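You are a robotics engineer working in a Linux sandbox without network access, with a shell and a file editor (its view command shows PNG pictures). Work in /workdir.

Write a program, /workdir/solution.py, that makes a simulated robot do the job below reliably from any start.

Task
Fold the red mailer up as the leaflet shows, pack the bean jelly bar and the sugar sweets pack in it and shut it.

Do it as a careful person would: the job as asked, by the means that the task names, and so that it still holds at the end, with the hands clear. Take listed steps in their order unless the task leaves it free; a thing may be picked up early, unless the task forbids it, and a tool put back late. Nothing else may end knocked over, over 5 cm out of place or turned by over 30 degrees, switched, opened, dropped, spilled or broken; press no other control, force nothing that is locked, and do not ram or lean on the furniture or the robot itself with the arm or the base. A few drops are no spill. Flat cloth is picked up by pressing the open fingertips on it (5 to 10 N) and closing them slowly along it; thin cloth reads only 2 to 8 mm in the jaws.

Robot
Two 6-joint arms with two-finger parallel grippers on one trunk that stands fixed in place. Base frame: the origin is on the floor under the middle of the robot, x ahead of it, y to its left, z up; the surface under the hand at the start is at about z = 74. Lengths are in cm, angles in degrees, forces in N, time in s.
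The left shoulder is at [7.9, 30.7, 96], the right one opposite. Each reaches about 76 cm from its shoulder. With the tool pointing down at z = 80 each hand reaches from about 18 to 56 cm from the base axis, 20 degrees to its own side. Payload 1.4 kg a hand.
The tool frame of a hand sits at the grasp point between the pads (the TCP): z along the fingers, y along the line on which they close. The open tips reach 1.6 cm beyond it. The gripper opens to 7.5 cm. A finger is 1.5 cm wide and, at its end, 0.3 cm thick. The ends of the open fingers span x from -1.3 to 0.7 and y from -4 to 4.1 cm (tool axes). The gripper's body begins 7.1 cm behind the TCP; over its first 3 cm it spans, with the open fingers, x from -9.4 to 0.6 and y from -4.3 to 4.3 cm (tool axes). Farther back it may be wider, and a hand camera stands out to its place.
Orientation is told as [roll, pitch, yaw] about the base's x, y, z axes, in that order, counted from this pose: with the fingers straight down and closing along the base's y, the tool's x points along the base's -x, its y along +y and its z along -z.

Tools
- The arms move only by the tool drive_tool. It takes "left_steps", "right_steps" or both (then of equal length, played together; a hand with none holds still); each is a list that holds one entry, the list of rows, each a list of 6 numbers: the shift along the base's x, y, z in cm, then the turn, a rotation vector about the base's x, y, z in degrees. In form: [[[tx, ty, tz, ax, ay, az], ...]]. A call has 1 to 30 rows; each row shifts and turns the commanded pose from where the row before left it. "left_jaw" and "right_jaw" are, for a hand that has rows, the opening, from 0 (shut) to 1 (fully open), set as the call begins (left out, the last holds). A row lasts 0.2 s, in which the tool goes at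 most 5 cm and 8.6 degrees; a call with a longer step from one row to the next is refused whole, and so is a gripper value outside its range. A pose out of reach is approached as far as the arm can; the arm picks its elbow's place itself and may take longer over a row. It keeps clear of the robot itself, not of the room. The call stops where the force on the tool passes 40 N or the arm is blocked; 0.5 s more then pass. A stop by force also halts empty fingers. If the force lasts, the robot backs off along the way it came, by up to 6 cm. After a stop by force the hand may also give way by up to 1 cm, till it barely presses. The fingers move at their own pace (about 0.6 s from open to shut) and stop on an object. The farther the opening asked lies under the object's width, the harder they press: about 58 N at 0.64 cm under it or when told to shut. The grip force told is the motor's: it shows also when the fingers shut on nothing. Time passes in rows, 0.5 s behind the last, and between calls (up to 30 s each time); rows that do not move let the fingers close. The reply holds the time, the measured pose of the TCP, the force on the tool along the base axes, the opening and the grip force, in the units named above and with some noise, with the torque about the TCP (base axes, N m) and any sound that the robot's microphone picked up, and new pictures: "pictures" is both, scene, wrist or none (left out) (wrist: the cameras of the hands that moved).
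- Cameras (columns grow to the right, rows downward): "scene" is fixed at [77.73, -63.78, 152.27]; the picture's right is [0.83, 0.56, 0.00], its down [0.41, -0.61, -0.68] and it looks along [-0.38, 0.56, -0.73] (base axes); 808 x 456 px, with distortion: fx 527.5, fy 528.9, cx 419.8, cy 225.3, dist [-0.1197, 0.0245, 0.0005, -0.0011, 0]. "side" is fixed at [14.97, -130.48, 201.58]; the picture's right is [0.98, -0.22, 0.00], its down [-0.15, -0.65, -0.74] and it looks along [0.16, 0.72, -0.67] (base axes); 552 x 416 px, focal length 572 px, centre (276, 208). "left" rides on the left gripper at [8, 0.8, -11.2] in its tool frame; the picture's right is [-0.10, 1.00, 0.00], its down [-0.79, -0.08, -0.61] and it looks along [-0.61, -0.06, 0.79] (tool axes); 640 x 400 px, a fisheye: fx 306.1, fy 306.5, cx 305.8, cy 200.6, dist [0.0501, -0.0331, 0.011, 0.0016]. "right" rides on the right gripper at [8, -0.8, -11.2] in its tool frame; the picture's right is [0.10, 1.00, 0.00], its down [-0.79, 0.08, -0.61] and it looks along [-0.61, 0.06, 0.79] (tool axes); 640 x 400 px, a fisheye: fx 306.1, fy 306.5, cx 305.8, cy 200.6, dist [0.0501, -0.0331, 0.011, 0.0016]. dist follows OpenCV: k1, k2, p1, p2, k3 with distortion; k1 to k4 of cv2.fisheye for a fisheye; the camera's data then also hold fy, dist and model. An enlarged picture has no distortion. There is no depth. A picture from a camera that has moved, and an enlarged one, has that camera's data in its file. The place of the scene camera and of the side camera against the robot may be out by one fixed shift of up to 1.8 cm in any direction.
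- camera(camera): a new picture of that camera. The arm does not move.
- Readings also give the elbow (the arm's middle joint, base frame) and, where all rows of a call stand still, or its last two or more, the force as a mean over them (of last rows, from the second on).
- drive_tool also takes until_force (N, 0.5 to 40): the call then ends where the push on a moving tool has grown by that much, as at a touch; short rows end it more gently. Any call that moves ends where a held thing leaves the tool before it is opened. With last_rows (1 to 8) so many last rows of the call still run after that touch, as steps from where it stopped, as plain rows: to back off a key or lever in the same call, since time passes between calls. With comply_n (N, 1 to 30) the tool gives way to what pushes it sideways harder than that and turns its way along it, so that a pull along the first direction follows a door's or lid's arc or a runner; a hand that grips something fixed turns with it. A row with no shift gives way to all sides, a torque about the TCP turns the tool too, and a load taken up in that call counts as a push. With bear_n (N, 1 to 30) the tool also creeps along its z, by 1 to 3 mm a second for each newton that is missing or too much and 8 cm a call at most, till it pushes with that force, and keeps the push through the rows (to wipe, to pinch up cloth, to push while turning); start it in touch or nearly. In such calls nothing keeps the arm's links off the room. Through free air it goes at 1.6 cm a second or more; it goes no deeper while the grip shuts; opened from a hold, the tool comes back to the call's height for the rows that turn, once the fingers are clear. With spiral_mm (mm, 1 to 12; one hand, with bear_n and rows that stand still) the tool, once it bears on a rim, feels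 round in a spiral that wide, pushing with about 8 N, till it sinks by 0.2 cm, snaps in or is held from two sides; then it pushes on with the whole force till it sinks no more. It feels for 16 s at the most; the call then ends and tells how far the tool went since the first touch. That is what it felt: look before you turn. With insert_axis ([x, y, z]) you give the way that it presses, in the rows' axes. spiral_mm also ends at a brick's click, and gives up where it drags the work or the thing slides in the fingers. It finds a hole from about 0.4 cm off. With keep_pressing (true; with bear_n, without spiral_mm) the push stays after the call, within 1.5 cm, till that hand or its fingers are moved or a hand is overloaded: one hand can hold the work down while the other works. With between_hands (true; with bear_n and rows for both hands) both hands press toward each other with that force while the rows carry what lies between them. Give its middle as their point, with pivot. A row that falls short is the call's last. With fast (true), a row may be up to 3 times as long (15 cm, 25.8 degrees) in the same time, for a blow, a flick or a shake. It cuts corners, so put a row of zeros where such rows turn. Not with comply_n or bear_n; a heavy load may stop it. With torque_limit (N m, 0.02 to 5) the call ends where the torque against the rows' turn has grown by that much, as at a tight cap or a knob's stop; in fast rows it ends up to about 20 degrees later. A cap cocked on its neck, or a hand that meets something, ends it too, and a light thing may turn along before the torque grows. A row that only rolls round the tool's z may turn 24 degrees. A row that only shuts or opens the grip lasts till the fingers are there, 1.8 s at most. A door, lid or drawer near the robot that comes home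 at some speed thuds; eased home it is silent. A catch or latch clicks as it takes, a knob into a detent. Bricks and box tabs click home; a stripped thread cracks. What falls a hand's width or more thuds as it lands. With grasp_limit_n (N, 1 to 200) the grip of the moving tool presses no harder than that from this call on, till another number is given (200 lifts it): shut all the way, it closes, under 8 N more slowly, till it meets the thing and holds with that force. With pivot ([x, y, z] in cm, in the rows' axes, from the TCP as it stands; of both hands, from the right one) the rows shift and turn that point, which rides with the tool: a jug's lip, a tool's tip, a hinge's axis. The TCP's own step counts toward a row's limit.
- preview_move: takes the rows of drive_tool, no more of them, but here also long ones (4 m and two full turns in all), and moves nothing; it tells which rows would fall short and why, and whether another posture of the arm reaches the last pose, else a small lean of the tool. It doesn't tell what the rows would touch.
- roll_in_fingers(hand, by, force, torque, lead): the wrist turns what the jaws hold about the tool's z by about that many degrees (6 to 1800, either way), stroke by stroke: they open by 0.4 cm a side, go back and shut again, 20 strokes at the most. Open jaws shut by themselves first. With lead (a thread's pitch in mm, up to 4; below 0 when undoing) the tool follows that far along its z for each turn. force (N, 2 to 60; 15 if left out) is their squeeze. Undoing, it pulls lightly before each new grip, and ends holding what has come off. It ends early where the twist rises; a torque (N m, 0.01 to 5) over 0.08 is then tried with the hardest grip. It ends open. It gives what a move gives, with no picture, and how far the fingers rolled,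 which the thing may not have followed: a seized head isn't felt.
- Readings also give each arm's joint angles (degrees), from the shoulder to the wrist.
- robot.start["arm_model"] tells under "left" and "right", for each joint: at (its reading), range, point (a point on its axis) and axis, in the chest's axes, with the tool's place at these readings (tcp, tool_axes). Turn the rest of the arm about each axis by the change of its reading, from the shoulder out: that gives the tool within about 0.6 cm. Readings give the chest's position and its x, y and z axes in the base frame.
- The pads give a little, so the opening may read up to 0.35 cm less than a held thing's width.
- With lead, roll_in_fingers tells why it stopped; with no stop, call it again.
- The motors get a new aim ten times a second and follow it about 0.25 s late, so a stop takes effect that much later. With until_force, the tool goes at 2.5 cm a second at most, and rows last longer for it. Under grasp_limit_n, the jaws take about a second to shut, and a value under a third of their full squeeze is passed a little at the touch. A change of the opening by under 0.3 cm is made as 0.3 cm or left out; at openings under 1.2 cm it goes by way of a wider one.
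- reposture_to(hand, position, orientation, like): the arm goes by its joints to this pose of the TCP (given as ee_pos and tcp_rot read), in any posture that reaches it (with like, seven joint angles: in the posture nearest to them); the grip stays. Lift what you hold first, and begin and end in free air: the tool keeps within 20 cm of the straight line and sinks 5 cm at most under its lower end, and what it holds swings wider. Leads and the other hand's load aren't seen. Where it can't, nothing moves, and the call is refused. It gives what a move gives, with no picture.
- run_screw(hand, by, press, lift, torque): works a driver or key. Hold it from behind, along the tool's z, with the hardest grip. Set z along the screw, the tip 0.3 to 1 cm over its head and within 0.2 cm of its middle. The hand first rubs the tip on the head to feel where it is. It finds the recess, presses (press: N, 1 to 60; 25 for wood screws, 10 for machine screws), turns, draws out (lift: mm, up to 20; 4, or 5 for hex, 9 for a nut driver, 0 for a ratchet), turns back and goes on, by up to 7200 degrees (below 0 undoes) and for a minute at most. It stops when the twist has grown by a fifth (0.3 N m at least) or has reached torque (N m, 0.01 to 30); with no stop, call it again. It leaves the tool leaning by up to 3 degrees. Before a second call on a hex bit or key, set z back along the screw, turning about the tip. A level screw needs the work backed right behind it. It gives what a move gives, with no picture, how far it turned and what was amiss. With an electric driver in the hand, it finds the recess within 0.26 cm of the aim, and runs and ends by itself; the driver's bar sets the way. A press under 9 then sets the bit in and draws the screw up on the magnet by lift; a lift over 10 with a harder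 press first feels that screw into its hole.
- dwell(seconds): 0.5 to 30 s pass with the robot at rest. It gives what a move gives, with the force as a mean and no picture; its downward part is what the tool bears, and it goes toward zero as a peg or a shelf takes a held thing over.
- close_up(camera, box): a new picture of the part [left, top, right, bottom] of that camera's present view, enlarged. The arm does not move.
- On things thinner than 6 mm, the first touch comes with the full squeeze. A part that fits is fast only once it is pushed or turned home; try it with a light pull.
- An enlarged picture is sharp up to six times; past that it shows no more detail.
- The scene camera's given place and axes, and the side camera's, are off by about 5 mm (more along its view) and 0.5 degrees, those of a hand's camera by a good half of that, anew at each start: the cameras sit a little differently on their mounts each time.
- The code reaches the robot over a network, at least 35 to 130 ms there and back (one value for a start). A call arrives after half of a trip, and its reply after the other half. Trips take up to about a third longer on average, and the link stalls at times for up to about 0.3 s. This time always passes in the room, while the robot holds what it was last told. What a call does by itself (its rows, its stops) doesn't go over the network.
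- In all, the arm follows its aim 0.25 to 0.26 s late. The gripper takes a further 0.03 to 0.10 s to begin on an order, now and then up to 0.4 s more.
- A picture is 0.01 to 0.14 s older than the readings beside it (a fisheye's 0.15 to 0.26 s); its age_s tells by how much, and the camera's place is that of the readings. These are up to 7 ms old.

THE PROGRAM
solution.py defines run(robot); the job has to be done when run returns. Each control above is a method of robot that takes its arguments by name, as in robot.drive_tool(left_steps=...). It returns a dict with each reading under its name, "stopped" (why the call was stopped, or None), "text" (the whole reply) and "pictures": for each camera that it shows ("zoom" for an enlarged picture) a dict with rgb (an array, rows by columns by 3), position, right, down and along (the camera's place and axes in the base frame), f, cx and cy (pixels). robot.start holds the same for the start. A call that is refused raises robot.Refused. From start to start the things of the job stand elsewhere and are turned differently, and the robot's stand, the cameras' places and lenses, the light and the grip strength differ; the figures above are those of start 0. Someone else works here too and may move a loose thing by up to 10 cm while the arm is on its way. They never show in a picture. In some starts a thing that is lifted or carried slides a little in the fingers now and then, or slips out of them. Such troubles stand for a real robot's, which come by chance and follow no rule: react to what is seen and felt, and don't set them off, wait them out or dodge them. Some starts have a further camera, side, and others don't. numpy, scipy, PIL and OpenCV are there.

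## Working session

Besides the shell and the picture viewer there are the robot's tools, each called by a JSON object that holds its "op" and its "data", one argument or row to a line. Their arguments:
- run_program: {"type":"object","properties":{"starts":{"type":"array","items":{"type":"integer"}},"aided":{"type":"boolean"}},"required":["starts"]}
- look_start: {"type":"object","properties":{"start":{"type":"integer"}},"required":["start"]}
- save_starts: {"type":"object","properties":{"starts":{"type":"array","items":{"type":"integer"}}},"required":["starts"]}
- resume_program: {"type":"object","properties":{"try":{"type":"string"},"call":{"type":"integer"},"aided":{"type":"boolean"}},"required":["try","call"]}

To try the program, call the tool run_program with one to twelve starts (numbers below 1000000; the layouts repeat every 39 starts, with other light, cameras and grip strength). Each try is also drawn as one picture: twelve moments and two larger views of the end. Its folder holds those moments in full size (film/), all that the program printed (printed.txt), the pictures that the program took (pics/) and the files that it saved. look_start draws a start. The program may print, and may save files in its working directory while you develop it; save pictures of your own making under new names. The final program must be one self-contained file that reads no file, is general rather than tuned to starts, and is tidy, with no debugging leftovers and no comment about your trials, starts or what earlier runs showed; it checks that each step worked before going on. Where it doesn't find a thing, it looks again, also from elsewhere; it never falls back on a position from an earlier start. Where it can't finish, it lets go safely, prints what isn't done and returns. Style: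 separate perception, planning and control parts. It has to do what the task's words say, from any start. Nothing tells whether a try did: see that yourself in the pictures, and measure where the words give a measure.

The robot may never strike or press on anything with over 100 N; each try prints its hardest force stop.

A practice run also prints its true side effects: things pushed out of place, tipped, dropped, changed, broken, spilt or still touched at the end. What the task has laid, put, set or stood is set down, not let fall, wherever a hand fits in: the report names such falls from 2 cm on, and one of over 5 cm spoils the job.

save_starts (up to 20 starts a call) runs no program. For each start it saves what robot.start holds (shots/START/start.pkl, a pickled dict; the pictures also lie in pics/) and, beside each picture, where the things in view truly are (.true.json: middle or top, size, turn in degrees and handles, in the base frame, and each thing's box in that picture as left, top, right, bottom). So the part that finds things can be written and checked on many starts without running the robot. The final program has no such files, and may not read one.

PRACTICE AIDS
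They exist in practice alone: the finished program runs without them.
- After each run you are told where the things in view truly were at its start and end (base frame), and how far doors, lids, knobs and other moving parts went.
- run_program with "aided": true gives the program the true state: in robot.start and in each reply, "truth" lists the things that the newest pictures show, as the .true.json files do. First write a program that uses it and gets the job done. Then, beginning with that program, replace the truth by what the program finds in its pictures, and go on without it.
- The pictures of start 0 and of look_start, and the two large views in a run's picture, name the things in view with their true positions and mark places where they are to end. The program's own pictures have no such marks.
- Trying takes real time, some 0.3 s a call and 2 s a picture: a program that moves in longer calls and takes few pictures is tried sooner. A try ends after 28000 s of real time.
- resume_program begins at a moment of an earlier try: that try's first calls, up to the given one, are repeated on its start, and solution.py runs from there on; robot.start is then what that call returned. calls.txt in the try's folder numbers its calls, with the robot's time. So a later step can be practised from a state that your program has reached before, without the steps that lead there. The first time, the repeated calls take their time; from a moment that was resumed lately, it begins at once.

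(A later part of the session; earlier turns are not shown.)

```bash
cd /workdir/dev; cat a_base.py b_kin.py c_model.py d_shape.py
```

```text
import numpy as np
import cv2
from scipy.spatial.transform import Rotation

# ----------------------------------------------------------------------------
# Geometry helpers
# ----------------------------------------------------------------------------
EX, EY, EZ = np.eye(3)
TOOL_DOWN = np.diag([-1.0, 1.0, -1.0])
SIDES = ("left", "right")


def vec(*values):
    return np.array(values, float)


def unit(v):
    v = np.asarray(v, float)
    return v / max(np.linalg.norm(v), 1e-12)


def cosd(a):
    return np.cos(np.radians(a))


def sind(a):
    return np.sin(np.radians(a))


def wrap(a):
    return (a + 180.0) % 360.0 - 180.0


def heading(v):
    return float(np.degrees(np.arctan2(v[1], v[0])))


def rotvec(v):
    """Rotation matrix of a rotation vector in degrees."""
    return cv2.Rodrigues(np.radians(np.asarray(v, float)))[0]


def turn_of(R):
    """Rotation vector in degrees of a rotation matrix."""
    return Rotation.from_matrix(R).as_rotvec(degrees=True)


def frame(R=None, p=None):
    T = np.eye(4)
    if R is not None:
        T[:3, :3] = R
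    if p is not None:
        T[:3, 3] = p
    return T


def inverse(T):
    return frame(T[:3, :3].T, -T[:3, :3].T @ T[:3, 3])


def apply(T, points):
    return np.asarray(points, float) @ T[:3, :3].T + T[:3, 3]


def turn_about(point, turn):
    """Rigid motion that turns about an axis through a point."""
    R = rotvec(turn)
    return frame(R, point - R @ point)


def flat_pose(x, y, z, yaw):
    return frame(rotvec(EZ * yaw), (x, y, z))


def tool_axes(along, across):
    """Tool orientation with the fingers along one direction and x as near as can be to another."""
    z = unit(along)
    x = unit(across - z * np.dot(across, z))
    return np.column_stack([x, np.cross(z, x), z])


def blend(A, B, s):
    """The pose a share s of the way from A to B."""
    R = rotvec(turn_of(B[:3, :3] @ A[:3, :3].T) * s) @ A[:3, :3]
    return frame(R, A[:3, 3] + (B[:3, 3] - A[:3, 3]) * s)


def read_pose(reply, side):
    R = Rotation.from_euler("xyz", reply[side + "_tcp_rot"], degrees=True).as_matrix()
    return frame(R @ TOOL_DOWN, reply[side + "_ee_pos"])


# ----------------------------------------------------------------------------
# Cameras
# ----------------------------------------------------------------------------
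class Picture:
    """A picture with its lens and its pose (columns: right, down, along)."""

    def __init__(self, data):
        self.rgb = np.ascontiguousarray(data["rgb"])
        self.height, self.width = self.rgb.shape[:2]
        R = np.column_stack([data["right"], data["down"], data["along"]])
        u, _, vt = np.linalg.svd(R)
        self.pose = frame(u @ vt, data["position"])
        self.focal = vec(data["f"], data.get("fy", data["f"]))
        self.centre = vec(data["cx"], data["cy"])
        self.model = data.get("model")
        self.dist = np.asarray(data.get("dist", np.zeros(5)), float)

    def pixels(self, local):
        """Pixels of points given in the camera's own axes."""
        x, y, z = local[..., 0], local[..., 1], local[..., 2]
        k = self.dist
        if self.model == "fisheye":
            r = np.hypot(x, y) + 1e-9
            t = np.minimum(np.arctan2(r, z), 1.6)
            t2 = t * t
            s = t * (1 + t2 * (k[0] + t2 * (k[1] + t2 * (k[2] + t2 * k[3])))) / r
            a, b = x * s, y * s
        else:
            z = np.maximum(z, 1e-3)
            a, b = x / z, y / z
            r2 = np.minimum(a * a + b * b, 1.5)
            s = 1 + r2 * (k[0] + r2 * (k[1] + r2 * k[4]))
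            a, b = (a * s + 2 * k[2] * a * b + k[3] * (r2 + 2 * a * a),
                    b * s + k[2] * (r2 + 2 * b * b) + 2 * k[3] * a * b)
        return np.stack([a, b], -1) * self.focal + self.centre

    def project(self, points, pose=None):
        return self.pixels(apply(inverse(self.pose if pose is None else pose), points))

    def rays(self, pixels):
        """Unit rays of pixels, in the camera's own axes."""
        q = (np.asarray(pixels, float).reshape(-1, 2) - self.centre) / self.focal
        k = self.dist
        if self.model == "fisheye":
            r = np.linalg.norm(q, axis=1) + 1e-9
            t = r.copy()
            for _ in range(8):
                t2 = t * t
                t = r / (1 + t2 * (k[0] + t2 * (k[1] + t2 * (k[2] + t2 * k[3]))))
            return np.column_stack([q * (np.sin(t) / r)[:, None], np.cos(t)])
        flat = cv2.undistortPoints(q.reshape(-1, 1, 2), np.eye(3), k).reshape(-1, 2)
        d = np.column_stack([flat, np.ones(len(flat))])
        return d / np.linalg.norm(d, axis=1)[:, None]

    def on_level(self, pixels, z):
        """Where the rays of pixels meet the level plane at height z."""
        d = self.rays(pixels) @ self.pose[:3, :3].T
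        eye = self.pose[:3, 3]
        return eye + d * ((z - eye[2]) / np.minimum(d[:, 2], -1e-3))[:, None]


# ----------------------------------------------------------------------------
# The arms: kinematics and shape
# ----------------------------------------------------------------------------
MIRROR = {"left": 1.0, "right": -1.0}
ARM_ROOT = {"left": vec(6.0, 30.0, 96.0), "right": vec(6.0, -30.0, 96.0)}
SHOULDER_OUT, UPPER_ARM, FOREARM, FOREARM_BEND = 2.0, 26.4, 25.22, 13.76
WRIST_LINK, HAND_LENGTH, HAND_CRANK = 7.4, 16.63, 4.4
JOINT_RANGE = np.array([[-148, 173], [-88, 118], [2, 175], [-88, 88], [2, 178], [-118, 118]], float)


def read_joints(reply, side):
    return np.delete(np.array(reply[side + "_joint angles"], float), 2)


def forward(side, q):
    """Tool pose and the points shoulder, elbow, end of forearm and wrist for six joint angles."""
    s = MIRROR[side]
    out = vec(cosd(q[0]), -s * sind(q[0]), 0.0)
    across = np.cross(EZ, out)

    def leaning(angle):
        return sind(angle) * out + cosd(angle) * EZ

    shoulder = ARM_ROOT[side] + SHOULDER_OUT * out
    elbow = shoulder + UPPER_ARM * leaning(q[1])
    knuckle = elbow + FOREARM * leaning(q[1] + q[2] - FOREARM_BEND)
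    pitch = q[1] + q[2] + q[3]
    wrist = knuckle + WRIST_LINK * leaning(pitch)
    z = cosd(q[4] - 90) * leaning(pitch) + s * sind(q[4] - 90) * across
    x = rotvec(-s * q[5] * z) @ leaning(pitch + 90)
    tool = frame(np.column_stack([x, np.cross(z, x), z]), wrist + HAND_LENGTH * z + HAND_CRANK * x)
    return tool, np.array([shoulder, elbow, knuckle, wrist])


def backward(side, tool):
    """Joint angles for a tool pose, and how many degrees they stay inside their ranges (below 0: out of reach)."""
    s = MIRROR[side]
    x, z = tool[:3, 0], tool[:3, 2]
    w = tool[:3, 3] - HAND_LENGTH * z - HAND_CRANK * x - ARM_ROOT[side]
    azimuth = np.arctan2(w[1], w[0])
    out = vec(np.cos(azimuth), np.sin(azimuth), 0.0)
    across = vec(-out[1], out[0], 0.0)
    pitch = np.arctan2(z @ out, z[2]) % (2 * np.pi)
    swing = np.degrees(np.arcsin(np.clip(s * (z @ across), -1, 1)))
    r = np.hypot(w[0], w[1]) - SHOULDER_OUT - WRIST_LINK * np.sin(pitch)
    h = w[2] - WRIST_LINK * np.cos(pitch)
    span = np.hypot(r, h)
    c = (span ** 2 - UPPER_ARM ** 2 - FOREARM ** 2) / (2 * UPPER_ARM * FOREARM)
    bend = np.arccos(np.clip(c, -1, 1))
    lean = np.arctan2(r, h) - np.arctan2(FOREARM * np.sin(bend), UPPER_ARM + FOREARM * np.cos(bend))
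    back = np.cos(pitch) * out - np.sin(pitch) * EZ
    roll = np.degrees(np.arctan2(-s * (x @ np.cross(z, back)), x @ back))
    q2, q3 = np.degrees(lean), np.degrees(bend) + FOREARM_BEND
    q = vec(-s * np.degrees(azimuth), q2, q3, np.degrees(pitch) - q2 - q3, 90 + swing, roll)
    slack = min(np.min(q - JOINT_RANGE[:, 0]), np.min(JOINT_RANGE[:, 1] - q),
                5.0 * (UPPER_ARM + FOREARM - 0.3 - span))
    return q, float(slack)


def jacobian(side, q):
    """Shift (cm) and turn (radians) of the tool for each radian of each joint."""
    tool = forward(side, q)[0]
    columns = []
    for step in np.eye(6) * 0.01:
        moved = forward(side, q + step)[0]
        spin = moved[:3, :3] @ tool[:3, :3].T
        columns.append(np.r_[moved[:3, 3] - tool[:3, 3], spin[2, 1], spin[0, 2], spin[1, 0]])
    return np.array(columns).T / np.radians(0.01)


JOINT_STIFFNESS = vec(80.0, 80.0, 80.0, 10.0, 10.0, 10.0)
TIP = vec(0.0, 0.0, 1.6)


def joint_lead(side, q, force, point=TIP, moment=(0.0, 0.0, 0.0)):
    """Degrees by which the aim of the soft joints must lead for a point of the tool to give a force and a moment."""
    arm = forward(side, q)[0][:3, :3] @ point
    torque = jacobian(side, q).T @ np.r_[force, np.cross(arm, force) + moment] / 100.0
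    return np.degrees(torque / JOINT_STIFFNESS)


# ----------------------------------------------------------------------------
# The mailer. Its frame lies on the table: origin under the middle of the floor
# panel, x to its right, y to its back (the lid). Outlines are those of the flat
# blank. The floor and the back wall both turn up from the crease between them.
# ----------------------------------------------------------------------------
TABLE, CARD = 74.0, 0.25
HALF_WIDTH, HALF_DEPTH, WALL = 10.83, 6.65, 6.31
EAR_X, RIM_X, INNER_X, INNER_END = 10.5, 17.13, 17.81, 24.0
LID_Y, TUCK_Y, TUCK_END, WING_X = 12.96, 25.9, 31.7, 9.7


class Panel:
    def __init__(self, name, parent, point, axis, outline):
        self.name, self.parent = name, parent
        self.point = vec(point[0], point[1], CARD / 2)
        self.axis = vec(axis[0], axis[1], 0.0)
        outline = np.array(outline, float)
        following = np.roll(outline, -1, 0)
        if np.sum(outline[:, 0] * following[:, 1] - outline[:, 1] * following[:, 0]) < 0:
            outline = outline[::-1]
        self.outline = outline


def build_panels():
    def both(half):
        return half + [(-x, y) for x, y in half[::-1]]

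    front = [(EAR_X, -HALF_DEPTH), (EAR_X, -LID_Y), (1.05, -LID_Y), (0.95, -12.4), (0.5, -11.98)]
    tuck = [(9.2, TUCK_Y), (9.2, 29.8), (9.0, 30.55), (8.5, 31.15), (7.85, 31.55), (7.1, TUCK_END)]
    panels = [
        Panel("floor", None, (0, HALF_DEPTH), (-1, 0), both([(HALF_WIDTH, -HALF_DEPTH), (HALF_WIDTH, HALF_DEPTH)])),
        Panel("front", "floor", (0, -HALF_DEPTH), (-1, 0), both(front)),
        Panel("back", None, (0, HALF_DEPTH), (1, 0), both([(EAR_X, HALF_DEPTH), (EAR_X, LID_Y)])),
        Panel("lid", "back", (0, LID_Y), (1, 0), both([(WING_X, LID_Y), (WING_X, TUCK_Y)])),
        Panel("tuck", "lid", (0, TUCK_Y), (1, 0), both(tuck)),
    ]
    ear = [(EAR_X, 6.95), (16.3, 6.95), (16.65, 7.4), (16.65, 11.15), (14.2, 12.5), (EAR_X, 12.75)]
    wing = [(WING_X, 13.15), (11.3, 13.8), (12.45, 14.75), (13.45, 15.95), (14.6, 17.85), (15.05, 18.9),
            (15.05, 23.45), (WING_X, 25.35)]

    def strip(x0, y0, x1, y1):
        return [(x0, -y0), (x1, -y1), (x1, y1), (x0, y0)]

    for s, tag in ((1, "R"), (-1, "L")):
        for name, parent, hinge, outline in (
                ("front_ear", "front", EAR_X, [(x, -y) for x, y in ear]),
                ("back_ear", "back", EAR_X, ear),
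                ("outer", "floor", HALF_WIDTH, strip(HALF_WIDTH, 6.75, RIM_X, 6.75)),
                ("rim", "outer" + tag, RIM_X, strip(RIM_X, 6.35, INNER_X, 6.33)),
                ("inner", "rim" + tag, INNER_X, strip(INNER_X, 6.33, INNER_END, 6.05)),
                ("wing", "lid", WING_X, wing)):
            panels.append(Panel(name + tag, parent, (s * hinge, 0), (0, -s), [(s * x, y) for x, y in outline]))
    return {panel.name: panel for panel in panels}


PANELS = build_panels()
NAMES = list(PANELS)
OUTLINE = np.vstack([np.column_stack([p.outline, np.zeros(len(p.outline))]) for p in PANELS.values()])


def panel_frames(pose, angles):
    """For each panel, the motion that takes its points of the flat blank to where they are now."""
    frames = {}
    for name, panel in PANELS.items():
        frames[name] = frames.get(panel.parent, pose) @ turn_about(panel.point, panel.axis * angles.get(name, 0.0))
    return frames


def on_table(x, y, facing):
    """The mailer's pose at a place, with its lid towards a heading."""
    return flat_pose(x, y, TABLE, facing - 90.0)


def nudged(pose, x, y, yaw):
    return frame(rotvec(EZ * yaw) @ pose[:3, :3], pose[:3, 3] + (x, y, 0.0))


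# ----------------------------------------------------------------------------
# The things to pack. A frame lies under the middle of each, x along it. Their
# prints are sketched as patches (x0, y0, x1, y1) and discs (x, y, radius).
# ----------------------------------------------------------------------------
class Item:
    def __init__(self, name, size, sketch):
        self.name, self.size, self.sketch = name, vec(*size), sketch

    def outline(self, pose):
        return apply(pose, [(x, y, 0.0) * self.size / 2 for x in (-1.0, -0.5, 0.0, 0.5, 1.0) for y in (-1.0, 1.0)])


BAR = Item("bean jelly bar", (14.0, 4.5, 1.9), [
    ((-7.0, -2.25, 7.0, 1.55), (112, 78, 138)), ((-7.0, 1.55, 7.0, 2.25), (218, 214, 221)),
    ((-5.4, -0.7, 1.2, 1.5), (172, 150, 184)), ((-6.3, -1.85, 2.1, -1.1), (148, 120, 166)),
    ((4.65, -0.3, 1.6), (190, 172, 196)), ((4.65, -0.3, 1.15), (76, 33, 35))])
PACK = Item("sugar sweets pack", (11.0, 5.2, 1.8), [
    ((-5.5, -2.6, 5.5, 1.85), (228, 218, 198)), ((-5.5, 1.85, 5.5, 2.6), (225, 225, 222)),
    ((-1.65, -0.75, 4.75, 1.35), (140, 126, 106)), ((-1.65, -1.9, 4.85, -1.3), (190, 176, 152)),
    ((-3.7, -0.3, 1.1), (221, 145, 161))])


# ----------------------------------------------------------------------------
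# Shapes for keeping clear: the arms as balls (x, y, z, radius), the card as flat panels
# ----------------------------------------------------------------------------
FINGER_BALLS = np.array([
    [0.0, 0.15, 1.1, 0.55], [-0.1, 0.25, 0.0, 0.65], [-1.3, 0.25, -0.2, 0.6], [-0.1, 0.45, -1.5, 0.7],
    [-1.4, 0.45, -1.6, 0.7], [-2.7, 0.45, -1.7, 0.7], [-0.3, 0.7, -3.2, 0.9], [-2.2, 0.7, -3.3, 0.9],
    [-4.0, 0.7, -3.4, 0.9], [-0.6, 1.1, -5.2, 1.2], [-3.0, 1.1, -5.2, 1.2], [-5.5, 1.1, -5.2, 1.2],
    [-8.2, 1.1, -6.2, 1.2]])
BODY_BALLS = np.array(
    [[x, y, -8.0, 1.5] for x in (-0.8, -3.2, -5.6, -8.0) for y in (-2.9, 0.0, 2.9)]
    + [[-4.4, 0.0, z, 3.1] for z in (-11.0, -14.0, -17.0, -19.0)]
    + [[x, 0.0, -12.0, 1.4] for x in (0.0, 2.0, 4.0, 6.0)] + [[8.6, 0.0, -12.0, 2.4]])
FINGERS = slice(0, 2 * len(FINGER_BALLS))
HAND = slice(0, 2 * len(FINGER_BALLS) + len(BODY_BALLS))
BEAM = vec(-8.0, -43.5, 80.0), vec(15.0, 43.5, 86.0)
MAST = np.array([[0.0, 0.0, z, 3.5] for z in range(87, 135, 3)])


def robot_balls(side, tool, gap):
    """The balls of a hand and its arm: fingers, gripper, wrist, forearm, upper arm."""
    fingers = np.vstack([(FINGER_BALLS + [0, gap / 2, 0, 0]) * [1, s, 1, 1] for s in (1, -1)])
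    hand = np.vstack([fingers, BODY_BALLS])
    hand[:, :3] = apply(tool, hand[:, :3])
    shoulder, elbow, knuckle, wrist = forward(side, backward(side, tool)[0])[1]
    motor = unit(np.cross(np.cross(EZ, wrist - ARM_ROOT[side]), knuckle - wrist))
    arm = [[*(wrist + motor * d), 3.4] for d in (3.0, 6.0)] + [[*(knuckle + motor * 4.0), 4.0]]
    for a, b, count, radius in ((wrist, knuckle, 2, 3.6), (knuckle, elbow, 7, 4.2), (elbow, shoulder, 6, 4.8)):
        arm += [[*(a + (b - a) * k / count), radius] for k in range(count)]
    return np.vstack([hand, arm])


def ball_gap(a, b):
    d = np.linalg.norm(a[:, None, :3] - b[None, :, :3], axis=2)
    return float(np.min(d - a[:, None, 3] - b[None, :, 3]))


def box_gap(balls, low, high):
    outside = np.maximum(np.maximum(low - balls[:, :3], balls[:, :3] - high), 0.0)
    return float(np.min(np.linalg.norm(outside, axis=1) - balls[:, 3]))


def trunk_gap(balls):
    """Room between a hand with its wrist and the robot's own beam and mast."""
    near = balls[:HAND.stop + 6]
    return min(box_gap(near, *BEAM) - 1.0, ball_gap(near, MAST))


def panel_borders(outline):
    """Half planes (nx, ny, offset) that bound a panel."""
    hull = cv2.convexHull(outline.astype(np.float32)).reshape(-1, 2).astype(float)
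    along = np.roll(hull, -1, 0) - hull
    normals = np.column_stack([along[:, 1], -along[:, 0]]) / np.linalg.norm(along, axis=1)[:, None]
    normals *= np.sign(np.sum(normals * (hull - hull.mean(0)), axis=1))[:, None]
    return np.column_stack([normals, np.sum(normals * hull, axis=1)])


BORDERS = {name: panel_borders(panel.outline) for name, panel in PANELS.items()}


def beyond_panel(name, flat):
    """How far points of the blank's plane lie outside a panel (below 0: inside)."""
    border = BORDERS[name]
    return np.max(flat[..., :2] @ border[:, :2].T - border[:, 2], axis=-1)


def card_gap(balls, frames, names):
    least = np.inf
    for name in names:
        local = apply(inverse(frames[name]), balls[:, :3])
        d = np.hypot(np.maximum(beyond_panel(name, local), 0.0), local[:, 2] - CARD / 2)
        least = min(least, float(np.min(d - balls[:, 3])) - CARD / 2)
    return least


def cast_on_card(eye, rays, frames):
    """For each ray the number of the first panel that it meets (-1: none) and the distance."""
    first, reach = np.full(len(rays), -1), np.full(len(rays), np.inf)
    for k, name in enumerate(PANELS):
        back = inverse(frames[name])
        origin, local = apply(back, eye), rays @ back[:3, :3].T
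        t = (CARD / 2 - origin[2]) / np.where(np.abs(local[:, 2]) < 1e-6, 1e-6, local[:, 2])
        hit = (t > 0) & (t < reach) & (beyond_panel(name, origin + local * t[:, None]) < 0)
        first[hit], reach[hit] = k, t[hit]
    return first, reach


def hidden_by_robot(eye, rays, reach, balls, margin):
    """Which rays pass through an arm, the mast or the beam before they have gone their reach."""
    balls = np.vstack([balls, MAST])
    towards = balls[:, :3] - eye
    t = rays @ towards.T
    miss = np.sum(towards ** 2, axis=1) - t ** 2
    hidden = np.any((miss < (balls[:, 3] + margin) ** 2) & (t > 0) & (t < reach[:, None] + balls[:, 3]), axis=1)
    steps = np.where(np.abs(rays) < 1e-9, 1e-9, rays)
    a, b = (BEAM[0] - margin - eye) / steps, (BEAM[1] + margin - eye) / steps
    enter, leave = np.minimum(a, b).max(1), np.maximum(a, b).min(1)
    return hidden | ((enter < leave) & (enter > 0) & (enter < reach))
```

```bash
cd /workdir/dev; cat e_track.py lib.py
```

```text
# ----------------------------------------------------------------------------
# Perception: one estimate holds the errors of the arms and cameras and the
# state of the mailer, and is fitted to the card's edges in the pictures
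# ----------------------------------------------------------------------------
ARM_DOUBT = np.r_[[4.0] * 6, [0.5] * 3, [0.4] * 2, [0.3] * 3, [0.25] * 3]
FIXED_DOUBT = np.r_[[0.5] * 3, [1.0] * 3]
TUNE_AT = {"left": slice(0, 17), "right": slice(17, 34), "scene": slice(34, 40), "side": slice(40, 46)}
TUNES = 46
STATES = TUNES + 3 + len(NAMES)
SHAKE = np.r_[[0.2] * 3, [0.1] * 3]
GRAIN = np.r_[0.4, 0.4, 1.5, [4.0] * len(NAMES)]


def lineage(name):
    return lineage(PANELS[name].parent) + [name] if name else []


def edge_marks(spacing):
    """Points along the cut edges and creases: panel number, place, outward normal."""
    marks = []
    for k, panel in enumerate(PANELS.values()):
        for a, b in zip(panel.outline, np.roll(panel.outline, -1, 0)):
            count = max(1, int(round(np.linalg.norm(b - a) / spacing)))
            t = unit(b - a)
            marks += [[k, *(a + (b - a) * (i + 0.5) / count), t[1], -t[0]] for i in range(count)]
    marks = np.array(marks)
    level = np.zeros((len(marks), 1))
    return marks[:, 0].astype(int), np.hstack([marks[:, 1:3], level + CARD / 2]), np.hstack([marks[:, 3:], level])


def outline_rings(spacing):
    """Panel numbers and places of points that run round each panel."""
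    rings = [[k, *point, CARD / 2] for k, panel in enumerate(PANELS.values())
             for a, b in zip(panel.outline, np.roll(panel.outline, -1, 0))
             for point in np.linspace(a, b, 1 + int(np.linalg.norm(b - a) / spacing), endpoint=False)]
    return np.array(rings)[:, 0].astype(int), np.array(rings)[:, 1:]


MARK_PANEL, MARK_POINT, MARK_NORMAL = edge_marks(0.6)
RING_PANEL, RING_POINT = outline_rings(3.0)
RING_ENDS = np.flatnonzero(np.diff(RING_PANEL)) + 1
CARRIED_BY = np.array([[hinge in lineage(name) for hinge in NAMES] for name in NAMES])


def placed(frames, panels, points):
    """Points of the flat blank where they are now, and the axes of their panels."""
    stack = np.array([frames[name] for name in NAMES])[panels]
    return np.einsum("nij,nj->ni", stack[:, :3, :3], points) + stack[:, :3, 3], stack[:, :3, :3]


def sample(image, pixels):
    """Values of an image at a two-dimensional array of pixels."""
    pixels = pixels.astype(np.float32)
    return cv2.remap(image, pixels[..., 0], pixels[..., 1], cv2.INTER_LINEAR, borderMode=cv2.BORDER_REPLICATE)


class View(Picture):
    """A picture with the readings of its moment and the measures that edges are found in."""

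    def __init__(self, camera, data, reply):
        super().__init__(data)
        self.camera = camera
        self.joints = {side: read_joints(reply, side) for side in SIDES}
        self.gaps = {side: reply[side + "_finger_gap"] for side in SIDES}
        if camera in SIDES:
            self.mount = inverse(read_pose(reply, camera)) @ self.pose
        smooth = cv2.GaussianBlur(self.rgb.astype(np.float32), (0, 0), 0.7)
        red, rest = smooth[..., 0], smooth[..., 1:].max(2)
        self.redness = (red - rest) / (red + rest + 12.0)
        self.shade = np.log(smooth[..., 1] + 8.0)


class Estimate:
    """The mailer's state is a shift and a turn on the table and the angle of each panel."""

    def __init__(self):
        self.tune = np.zeros(TUNES)
        self.pose = on_table(38.0, 0.0, 0.0)
        self.angles = dict.fromkeys(NAMES, 0.0)
        self.cov = np.diag(np.r_[ARM_DOUBT, ARM_DOUBT, FIXED_DOUBT, FIXED_DOUBT, 0.1 * GRAIN] ** 2)

    # -- the arms and cameras as they truly stand
    def footing(self, side, tune):
        t = tune[TUNE_AT[side]]
        return frame(None, t[6:9]) @ turn_about(vec(35.0, 0.0, TABLE), vec(t[9], t[10], 0.0))

    def tool(self, side, joints, tune=None):
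        tune = self.tune if tune is None else tune
        return self.footing(side, tune) @ forward(side, joints + tune[TUNE_AT[side]][:6])[0]

    def joints_for(self, side, tool):
        """The joint readings at which the tool truly has this pose, and their slack."""
        q, slack = backward(side, inverse(self.footing(side, self.tune)) @ tool)
        q = q - self.tune[TUNE_AT[side]][:6]
        return q, min(slack, backward(side, forward(side, q)[0])[1], q[2] - FOREARM_BEND - 10.0)

    def eye(self, view, tune=None):
        tune = self.tune if tune is None else tune
        t = tune[TUNE_AT[view.camera]][-6:]
        given = view.mount if view.camera in SIDES else view.pose
        pose = frame(rotvec(t[:3]) @ given[:3, :3], given[:3, 3] + t[3:])
        return self.tool(view.camera, view.joints[view.camera], tune) @ pose if view.camera in SIDES else pose

    def screening_balls(self, view):
        balls = []
        for side in SIDES:
            own = robot_balls(side, self.tool(side, view.joints[side]), view.gaps[side])
            balls.append(own[:HAND.stop - 5] if side == view.camera else own)
        return np.vstack(balls)

    def eye_twists(self, view):
        """Turn (radians) and shift of a camera for a unit of each of its errors."""
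        back = inverse(self.eye(view))
        twists = np.zeros((6, TUNES))
        for k in range(TUNES)[TUNE_AT[view.camera]]:
            D = (self.eye(view, self.tune + 0.01 * np.eye(TUNES)[k]) @ back - np.eye(4)) / 0.01
            twists[:, k] = D[2, 1], D[0, 2], D[1, 0], *D[:3, 3]
        return twists

    # -- the mailer
    def frames(self, **changes):
        return panel_frames(self.pose, {**self.angles, **changes})

    def moved(self, step):
        """Pose and angles after a step of the mailer's state."""
        return nudged(self.pose, *step[:3]), {name: self.angles[name] + d for name, d in zip(NAMES, step[3:])}

    def loosen(self, doubts):
        """Admit that the mailer's state may have changed by so much since it was last seen."""
        self.cov[TUNES:, TUNES:] += np.diag(doubts ** 2)

    def forget(self, index, doubt):
        self.cov[TUNES + index, :] = self.cov[:, TUNES + index] = 0.0
        self.cov[TUNES + index, TUNES + index] = doubt ** 2

    def expect(self, doubt, **angles):
        """Take some panels to stand at new angles, give or take a doubt."""
        for name, angle in angles.items():
            self.angles[name] = angle
            self.forget(3 + NAMES.index(name), doubt)

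    def expect_at(self, pose, shift, yaw):
        self.pose = pose
        for index, doubt in enumerate((shift, shift, yaw)):
            self.forget(index, doubt)

    def doubts(self):
        return np.sqrt(np.diag(self.cov)[TUNES:])

    def fit(self, views, step, rounds=7):
        """Fit the state to the card's edges, from a step that is about right; returns the share of edges matched."""
        size = STATES + 6 * len(views)
        prior = np.diag(np.r_[np.zeros(STATES), np.tile(SHAKE, len(views)) ** -2.0])
        prior[:STATES, :STATES] = np.linalg.inv(self.cov)
        spread = np.linalg.inv(prior + np.diag(np.r_[np.zeros(TUNES), GRAIN ** -2.0, np.zeros(size - STATES)]))
        twists = [self.eye_twists(view) for view in views]
        screens = [self.screening_balls(view) for view in views]
        x = np.r_[np.zeros(TUNES), step, np.zeros(size - STATES)]
        for turn in range(rounds):
            frames = panel_frames(*self.moved(x[TUNES:STATES]))
            rows, offsets, widths = [], [], []
            for k, view in enumerate(views):
                own = slice(STATES + 6 * k, STATES + 6 * k + 6)
                eye = self.eye(view, self.tune + x[:TUNES])
                eye = frame(rotvec(x[own][:3]) @ eye[:3, :3], eye[:3, 3] + x[own][3:])
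                edges = Edges(view, eye, frames, screens[k])
                J = np.zeros((len(edges.points), size))
                J[:, :TUNES] = -edges.wrench @ twists[k]
                J[:, TUNES:STATES] = edges.mailer_slopes(self.pose[:3, 3] + (*x[TUNES:TUNES + 2], 0.0), frames)
                J[:, own] = -edges.slopes_about(eye[:3, 3])
                doubt = np.sqrt(np.sum((J @ spread) * J, axis=1))
                width = np.clip(2.5 * doubt, 3.0, 70.0) * 0.55 ** turn + 2.5
                rows.append(J), widths.append(width), offsets.append(edges.search(width))
            J, offset, width = (np.concatenate(part) for part in (rows, offsets, widths))
            found = np.isfinite(offset)
            offset = np.nan_to_num(offset)
            step = np.zeros(size)
            for _ in range(6):
                weight = found / (1 + ((offset - J @ step) / (0.3 * width)) ** 2) ** 2 / (0.4 * width) ** 2
                information = prior + J.T @ (J * weight[:, None])
                step = np.linalg.solve(information, J.T @ (weight * offset) - prior @ x)
            x += step
        self.pose, self.angles = self.moved(x[TUNES:STATES])
        self.tune = self.tune + x[:TUNES]
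        self.cov = np.linalg.inv(information)[:STATES, :STATES]
        return float(np.sum(found & (np.abs(offset - J @ step) < 1.5)) / max(len(found), 30))


class Edges:
    """The card's edges that a camera should see, for one state of the mailer."""

    def __init__(self, view, eye, frames, screens):
        self.view = view
        middle, axes = placed(frames, MARK_PANEL, MARK_POINT)
        outward = np.einsum("nij,nj->ni", axes, MARK_NORMAL)
        face, origin = axes[:, :, 2], eye[:3, 3]
        reach = np.linalg.norm(middle - origin, axis=1)
        rays = (middle - origin) / reach[:, None]
        across = np.cross(rays, np.cross(outward, face))
        across /= np.linalg.norm(across, axis=1)[:, None] + 1e-9
        across *= np.sign(np.sum(across * outward, axis=1))[:, None]
        points = middle + face * (CARD / 2 * np.sign(np.sum(across * face, axis=1)))[:, None]
        pixels = view.project(points, eye)
        keep = ((pixels > 5).all(1) & (pixels < [view.width - 6, view.height - 6]).all(1)
                & (rays @ eye[:3, 2] > 0.3))
        keep[keep] = ~hidden_by_robot(origin, rays[keep], reach[keep], screens, 0.3)
        index = np.flatnonzero(keep)
        probe = np.maximum(4.0 * reach[index] / view.focal[0], 0.45)[:, None] * across[index]
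        inner = middle[index] - 0.1 * outward[index] - origin
        outer = points[index] + probe - origin
        both = np.vstack([inner, outer])
        first, _ = cast_on_card(origin, both / np.linalg.norm(both, axis=1)[:, None], frames)
        seen = first[:len(index)] == MARK_PANEL[index]
        index = index[seen & (first[len(index):] < 0)]
        self.panel, self.points, self.pixels = MARK_PANEL[index], points[index], pixels[index]
        slope = np.stack([view.project(self.points + 0.01 * axis, eye) - self.pixels for axis in np.eye(3)], 2) / 0.01
        along = np.einsum("nij,nj->ni", slope, np.cross(outward, face)[index])
        normal = np.column_stack([along[:, 1], -along[:, 0]]) / (np.linalg.norm(along, axis=1)[:, None] + 1e-9)
        self.normal = normal * np.sign(np.einsum("ni,nij,nj->n", normal, slope, across[index]))[:, None]
        push = np.einsum("ni,nij->nj", self.normal, slope)
        self.wrench = np.hstack([np.cross(self.points, push), push])

    def slopes_about(self, centre):
        """Pixels that each edge moves for a degree about each axis through a point, and for a cm along it."""
        push = self.wrench[:, 3:]
        return np.hstack([np.radians(np.cross(self.points - centre, push)), push])

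    def mailer_slopes(self, origin, frames):
        columns = [self.slopes_about(origin)[:, [3, 4, 2]]]
        for k, (name, panel) in enumerate(PANELS.items()):
            axis, point = frames[name][:3, :3] @ panel.axis, apply(frames[name], panel.point)
            turn = np.radians(self.wrench @ np.r_[axis, np.cross(point, axis)])
            columns.append((turn * CARRIED_BY[self.panel, k])[:, None])
        return np.hstack(columns)

    def search(self, width):
        """How far along its normal each edge lies in the picture (nan: not found)."""
        if not len(width):
            return np.zeros(0)
        half = np.ceil(width.max()) + 3.0
        s = np.arange(-half, half + 0.1, 0.5)
        lines = self.pixels[:, None] + s[None, :, None] * self.normal[:, None]
        red, shade = sample(self.view.redness, lines), sample(self.view.shade, lines)
        inside, outside = red[:, :-12], red[:, 12:]
        likely = (inside > 0.25) & (inside - outside > 0.17) & (shade[:, 12:] - shade[:, :-12] > 0.1)
        steep = shade[:, 7:-5] - shade[:, 5:-7] + red[:, 5:-7] - red[:, 7:-5]
        s = s[6:-6]
        score = steep * likely * np.exp(-0.5 * (s / width[:, None]) ** 2) * (np.abs(s) <= width[:, None])
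        best = np.clip(score.argmax(1), 1, len(s) - 2)
        rows = np.arange(len(best))
        a, b, c = (steep[rows, best + k] for k in (-1, 0, 1))
        fine = np.clip(0.25 * (a - c) / np.minimum(a - 2 * b + c, -1e-6), -0.25, 0.25)
        return np.where(score.max(1) > 0.03, s[best] + fine, np.nan)


class Silhouettes:
    """The red of some views, coarsely, to try states of the mailer against: +1 red, -1 not red, 0 hidden."""
    SHRINK = 4

    def __init__(self, estimate, views):
        self.estimate, self.views = estimate, views
        self.eyes = [estimate.eye(view) for view in views]
        self.signs = [self.sign_map(view, eye) for view, eye in zip(views, self.eyes)]

    def sign_map(self, view, eye):
        size = view.width // self.SHRINK, view.height // self.SHRINK
        cropped = view.redness[:size[1] * self.SHRINK, :size[0] * self.SHRINK]
        red = cv2.resize(np.clip((cropped - 0.27) / 0.06, -1.0, 1.0), size, interpolation=cv2.INTER_AREA)
        grid = np.stack(np.meshgrid(np.arange(size[0]), np.arange(size[1])), -1)
        rays = view.rays((grid + 0.5) * self.SHRINK - 0.5) @ eye[:3, :3].T
        screens = self.estimate.screening_balls(view)
        hidden = hidden_by_robot(eye[:3, 3], rays, np.full(len(rays), 300.0), screens, 0.3).reshape(red.shape)
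        return np.where(hidden, np.maximum(red, 0.0), red)

    def covered(self, points):
        """The signs of each view that an outline covers."""
        for view, eye, signs in zip(self.views, self.eyes, self.signs):
            pixels = (view.project(points, eye) + 0.5) / self.SHRINK - 0.5
            mask = np.zeros(signs.shape, np.uint8)
            for ring in np.split(np.round(np.clip(pixels, -1e3, 1e3) * 16).astype(np.int32), RING_ENDS):
                cv2.fillPoly(mask, [ring], 1, shift=4)
            yield signs[mask > 0]

    def outline(self, step):
        return placed(panel_frames(*self.estimate.moved(step)), RING_PANEL, RING_POINT)[0]

    def score(self, points):
        return float(sum(signs.sum() for signs in self.covered(points)))

    def misfit(self):
        """The share of the estimated outline that shows no card."""
        signs = np.concatenate(list(self.covered(self.outline(0.0 * GRAIN))))
        return float((np.sum(signs < -0.5) + 50.0) / (np.sum(np.abs(signs) > 0.5) + 50.0))

    def climb(self, step, doubts):
        """The best step of the mailer's state near a given one, changing one value at a time; and its score."""
        home, best = step, self.score(self.outline(step))
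        free = np.flatnonzero(doubts > 0.7 * GRAIN)
        for spans in (np.linspace(-2.5, 2.5, 11), (-1.0, -0.5, -0.2, 0.2, 0.5, 1.0), (-0.3, -0.1, 0.1, 0.3)):
            for k in free:
                for trial in step + np.outer(spans, np.eye(len(step))[k] * doubts[k]):
                    score = self.score(self.outline(trial)) - 8.0 * np.sum(((trial - home) / doubts) ** 2)
                    if score > best:
                        step, best = trial, score
        return step, best

    def search(self, reach, turn):
        """The best place of the mailer on a grid about where it is thought to be."""
        pose = self.estimate.pose
        shape = apply(inverse(pose), self.outline(0.0 * GRAIN))
        places = [(x, y, yaw) for x in np.arange(-reach[0], reach[0] + 0.1, 4.0)
                  for y in np.arange(-reach[1], reach[1] + 0.1, 4.0) for yaw in np.arange(-turn, turn + 0.1, 15.0)]
        best = max(places, key=lambda place: self.score(apply(nudged(pose, *place), shape)))
        return np.r_[best, np.zeros(len(NAMES))]


# ----------------------------------------------------------------------------
# Perception of the things to pack: their sketches are matched in a view from above
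# ----------------------------------------------------------------------------
TABLE_GREY = 190.0


def colour_measures(rgb):
    """Brightness and two colour contrasts, in which light and colour cast are mere offsets."""
    red, green, blue = np.log(rgb.astype(np.float32) + 12.0).transpose(2, 0, 1)
    return np.dstack([green, 2.0 * (red - green), 2.0 * (blue - green)])


def sketch_of(item, yaw, cell):
    """An item's print, turned, as a template with no mean, and the part of the template that counts."""
    half = int(np.ceil((np.hypot(*item.size[:2]) / 2 + 0.8) / cell))
    ticks = (np.arange(3 * (2 * half + 1)) - 3 * half - 1) * cell / 3
    x, y = (np.stack(np.meshgrid(ticks, ticks), -1) @ rotvec(EZ * yaw)[:2, :2]).transpose(2, 0, 1)
    rgb = np.full((*x.shape, 3), TABLE_GREY, np.float32)
    for shape, colour in item.sketch:
        if len(shape) == 3:
            rgb[np.hypot(x - shape[0], y - shape[1]) < shape[2]] = colour
        else:
            rgb[(x > shape[0]) & (y > shape[1]) & (x < shape[2]) & (y < shape[3])] = colour
    counts = ((np.abs(x) < item.size[0] / 2 + 0.3) & (np.abs(y) < item.size[1] / 2 + 0.1))[1::3, 1::3]
    template = colour_measures(cv2.GaussianBlur(rgb, (0, 0), 0.3 * 3 / cell)[1::3, 1::3])
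    template = (template - template[counts].mean(0)) * counts[..., None]
    return template / np.linalg.norm(template), counts.astype(np.float32)


def match_sketch(item, top, yaws, cell):
    """The best (likeness, column, row, yaw) of an item's print in a view from above."""
    found = []
    for yaw in yaws:
        template, counts = sketch_of(item, yaw, cell)
        sums, squares = cv2.filter2D(top, -1, counts), cv2.filter2D(np.sum(top ** 2, axis=2), -1, counts)
        spread = squares - np.sum(sums ** 2, axis=2) / counts.sum()
        overlap = sum(cv2.filter2D(top[..., k], -1, template[..., k]) for k in range(3))
        likeness = overlap / np.sqrt(np.maximum(spread, 0.0) + 0.003 * counts.sum())
        row, column = np.unravel_index(likeness.argmax(), likeness.shape)
        found.append((float(likeness[row, column]), column, row, yaw))
    return max(found)


def find_item(item, estimate, view, centre, reach, level=TABLE):
    """How like the item the best place within reach of a centre is, and the item's pose there."""
    eye, yaws = estimate.eye(view), np.arange(0.0, 360.0, 10.0)
    for cell in (0.4, 0.1):
        fine = cell / 2
        ticks = np.arange(-reach - 8.0, reach + 8.0, fine)
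        grid = np.stack(np.meshgrid(centre[0] + ticks, centre[1] + ticks, [level + item.size[2]]), -1)[:, :, 0]
        pixels = view.project(grid, eye)
        rgb = sample(view.rgb, pixels).astype(np.float32)
        rgb[((pixels < 0) | (pixels > [view.width - 1, view.height - 1])).any(2)] = TABLE_GREY
        top = colour_measures(cv2.GaussianBlur(rgb, (0, 0), 0.3 / fine)[::2, ::2])
        likeness, column, row, yaw = match_sketch(item, top, yaws, cell)
        centre, reach, yaws = grid[2 * row, 2 * column], 1.0, yaw + np.arange(-7.5, 7.6, 1.5)
    return likeness, flat_pose(centre[0], centre[1], level, yaw)
import glob,json,pickle,sys,time,os
from PIL import Image
for _f in 'a_base b_kin c_model d_shape e_track f_plan g_hands h_eyes'.split(): exec(compile(open(f'/workdir/dev/{_f}.py').read(),_f,'exec'))
np.set_printoptions(suppress=True,linewidth=200,precision=2)
def truth_of(s):
    T={}
    for f in glob.glob(f'/workdir/shots/{s}/pics/*.true.json'):
        for t in json.load(open(f))['things']: T[t['name']]=t
    return T
def rundir(n):
    a,b=str(n).split('.');return f'/workdir/runs/{int(a):03d}_start{b}'
def load(n,name):
    S=pickle.load(open(f'{rundir(n)}/{name}.pkl','rb'))
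    if 'views' in S: S['views']=[View(c,{**d,'rgb':cv2.imdecode(d['rgb'],1)},r) for c,d,r in S['views']]
    return S
def est_of(snap):
    e=Estimate();e.__dict__.update({k:(dict(v) if k=='angles' else v.copy()) for k,v in snap.items()});return e
def draw(view,est,scale=1.0,wire=True):
    im=cv2.resize(view.rgb,None,fx=scale,fy=scale,interpolation=cv2.INTER_CUBIC);eye=est.eye(view);F=est.frames()
    px=lambda u:tuple(int(v) for v in np.clip(np.round(((u+.5)*scale-.5)*16),-1e6,1e6))
    if wire:
        pts=placed(F,MARK_PANEL,MARK_POINT)[0];ok=(pts-eye[:3,3])@eye[:3,2]>1
        for u in view.project(pts[ok],eye): cv2.circle(im,px(u),8,(255,255,0),-1,cv2.LINE_AA,4)
    e=Edges(view,eye,F,est.screening_balls(view));o=e.search(np.full(len(e.points),3.0))
    for u,d in zip(e.pixels,o): cv2.circle(im,px(u),20,(0,255,0) if abs(d)<1.5 else (0,120,255),-1,cv2.LINE_AA,4)
    return im
def sheet(ims,cols,w=None,name='/workdir/tmp/a.png'):
    w=w or ims[0].shape[1]; ims=[cv2.resize(i,(w,int(i.shape[0]*w/i.shape[1])),interpolation=cv2.INTER_AREA) for i in ims];h=max(i.shape[0] for i in ims)
    M=np.zeros((h*((len(ims)+cols-1)//cols),w*cols,3),np.uint8)
    for k,i in enumerate(ims): M[(k//cols)*h:(k//cols)*h+i.shape[0],(k%cols)*w:(k%cols+1)*w]=i
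    Image.fromarray(M).save(name)
```

```bash
cd /workdir/runs/077_start5; sed -n 88,200p log.txt | cut -c1-230; tail -3 calls.txt; wc -l calls.txt
```

```text
[737] roll_side:2024 g7.49 at[-10.5, -2.1, 8.6] [38.9, -0.6, -0.6]  miss [0.3, 1.1, 0.9] F [-1.1, -2.3, -1.0] plan [1.3, 0.0, -1.5]
[740] roll_side:2024 g7.49 at[-9.4, -2.6, 7.2] [38.9, -0.6, -0.6] innerL=8 rimL=61 miss [1.1, 1.6, 1.2] F [-4.1, -1.3, 4.4] plan [1.5, 0.0, -4.0]
[743] roll_side:2024 g7.49 at[-8.6, -2.5, 6.1] [38.9, -0.6, -0.6] rimL=97 miss [1.0, 1.5, 1.1] F [-2.9, -2.6, 4.9] plan [1.0, 0.0, -4.5]
[746] roll_side:2024 g5.5 at[-8.1, -2.3, 5.3] [38.9, -0.6, -0.6] innerL=20 miss [0.5, 1.3, 0.9] F [-2.5, -1.9, 6.5] plan [0.5, 0.0, -5.0]
[749] roll_side:2024 g3.58 at[-7.8, -2.2, 4.6] [38.9, -0.6, -0.6] innerL=28 miss [0.1, 1.2, 0.8] F [-2.3, -3.0, 3.8] plan [0.5, 0.0, -5.0]
[752] roll_side:2026 g3.3 at[-9.7, -1.6, 2.5] [38.9, -0.6, -0.6] innerL=52 miss [0.4, 1.3, 1.0] F [-0.5, -2.0, 4.3] plan [0.0, 0.0, -4.0]
[755] roll_side:2026 g3.3 at[-9.6, -1.3, 0.9] [38.9, -0.6, -0.6] innerL=59 miss [0.3, 1.0, 0.6] F [0.5, 0.0, 3.5] plan [0.0, 0.0, -2.0]
[758] roll_side:2026 g3.3 at[-9.6, -1.1, 0.3] [38.9, -0.6, -0.6]  miss [0.3, 0.8, 0.2] F [0.4, 0.2, 2.7] plan [0.0, 0.0, 0.0]
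[761] roll_side:2027 g0.86 at[-10.6, -1.1, 0.3] [38.9, -0.6, -0.5] innerL=110 rimL=70 miss [0.7, 0.8, 0.2] F [-2.2, -2.4, 2.8] plan [0.0, 0.0, 0.0]
[764] roll_side:2028 g0.86 at[-10.7, -1.0, 0.3] [38.9, -0.6, -0.5]  miss [0.2, 0.7, 0.2] F [1.5, 0.4, 1.6] plan [0.0, 0.0, 0.0]
[768] seat_tabs:2038 g1.76 at[-11.0, -1.1, 2.7] [38.9, -0.6, -0.5]  miss [0.5, 0.8, 0.8] F [0.6, -0.4, -2.4] plan [0.0, 0.0, 0.0]
  [770] ! heard: click, click seat_tabs:2040<roll_side:2031
[772] seat_tabs:2040 g0.93 at[-10.9, -2.2, -0.1] [38.9, -0.6, -0.6] innerL=100 rimL=81 miss [0.4, 1.9, 2.6] F [2.3, 2.1, 17.7] plan [0.0, 0.0, -27.0]
[775] seat_tabs:2041 g0.93 at[-10.7, -1.0, 0.4] [38.9, -0.6, -0.6]  miss [-0.3, -0.7, -0.4] F [2.7, 0.9, 6.6] plan [0.0, 0.0, 0.0]
[779] seat_tabs:2043 g2.21 at[-11.0, -1.3, 7.3] [38.9, -0.6, -0.4]  miss [0.5, 1.0, 0.5] F [-2.9, -1.2, -2.3] plan [0.0, 0.0, 0.0]
[782] seat_tabs:2045 g0.0 at[-10.7, -1.1, 6.8] [38.9, -0.6, -0.4]  miss [0.5, 0.8, 0.6] F [-2.5, -2.6, -0.3] plan [0.0, 0.0, 0.0]
[787] seat_tabs:2047 g0.0 at[-10.3, -1.2, 6.3] [38.9, -0.6, -0.4] innerL=86 rimL=94 miss [0.1, 0.9, 0.2] F [-1.0, -0.4, 19.6] plan [0.0, 0.0, -14.0]
[790] seat_tabs:2048 g0.0 at[-10.4, -0.9, 6.5] [38.9, -0.6, -0.4]  miss [0.2, 0.6, 0.0] F [0.8, 0.3, 6.7] plan [0.0, 0.0, 0.0]
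[793] seat_tabs:2049 g0.0 at[-10.9, -4.2, 12.6] [38.9, -0.6, -0.4]  miss [0.4, 1.0, 0.7] F [-0.7, 0.7, -1.5] plan [0.0, 0.0, 0.0]
[796] 1181s seat_tabs:2052<roll_side:2031 [39.1, -0.8, -0.5] off [0.2, -0.2, -0.2] front_earL=91 back_earL=90? outerL=88 rimL=91 innerL=88 m0.82/0.04 1s 
== [801] until lay the bean jelly bar in
END 801 calls 1193.2 s; real 803 cpu 26
799 1188.9 s drive_tool
800 1190.5 s drive_tool
801 1193.2 s drive_tool
801 calls.txt
```

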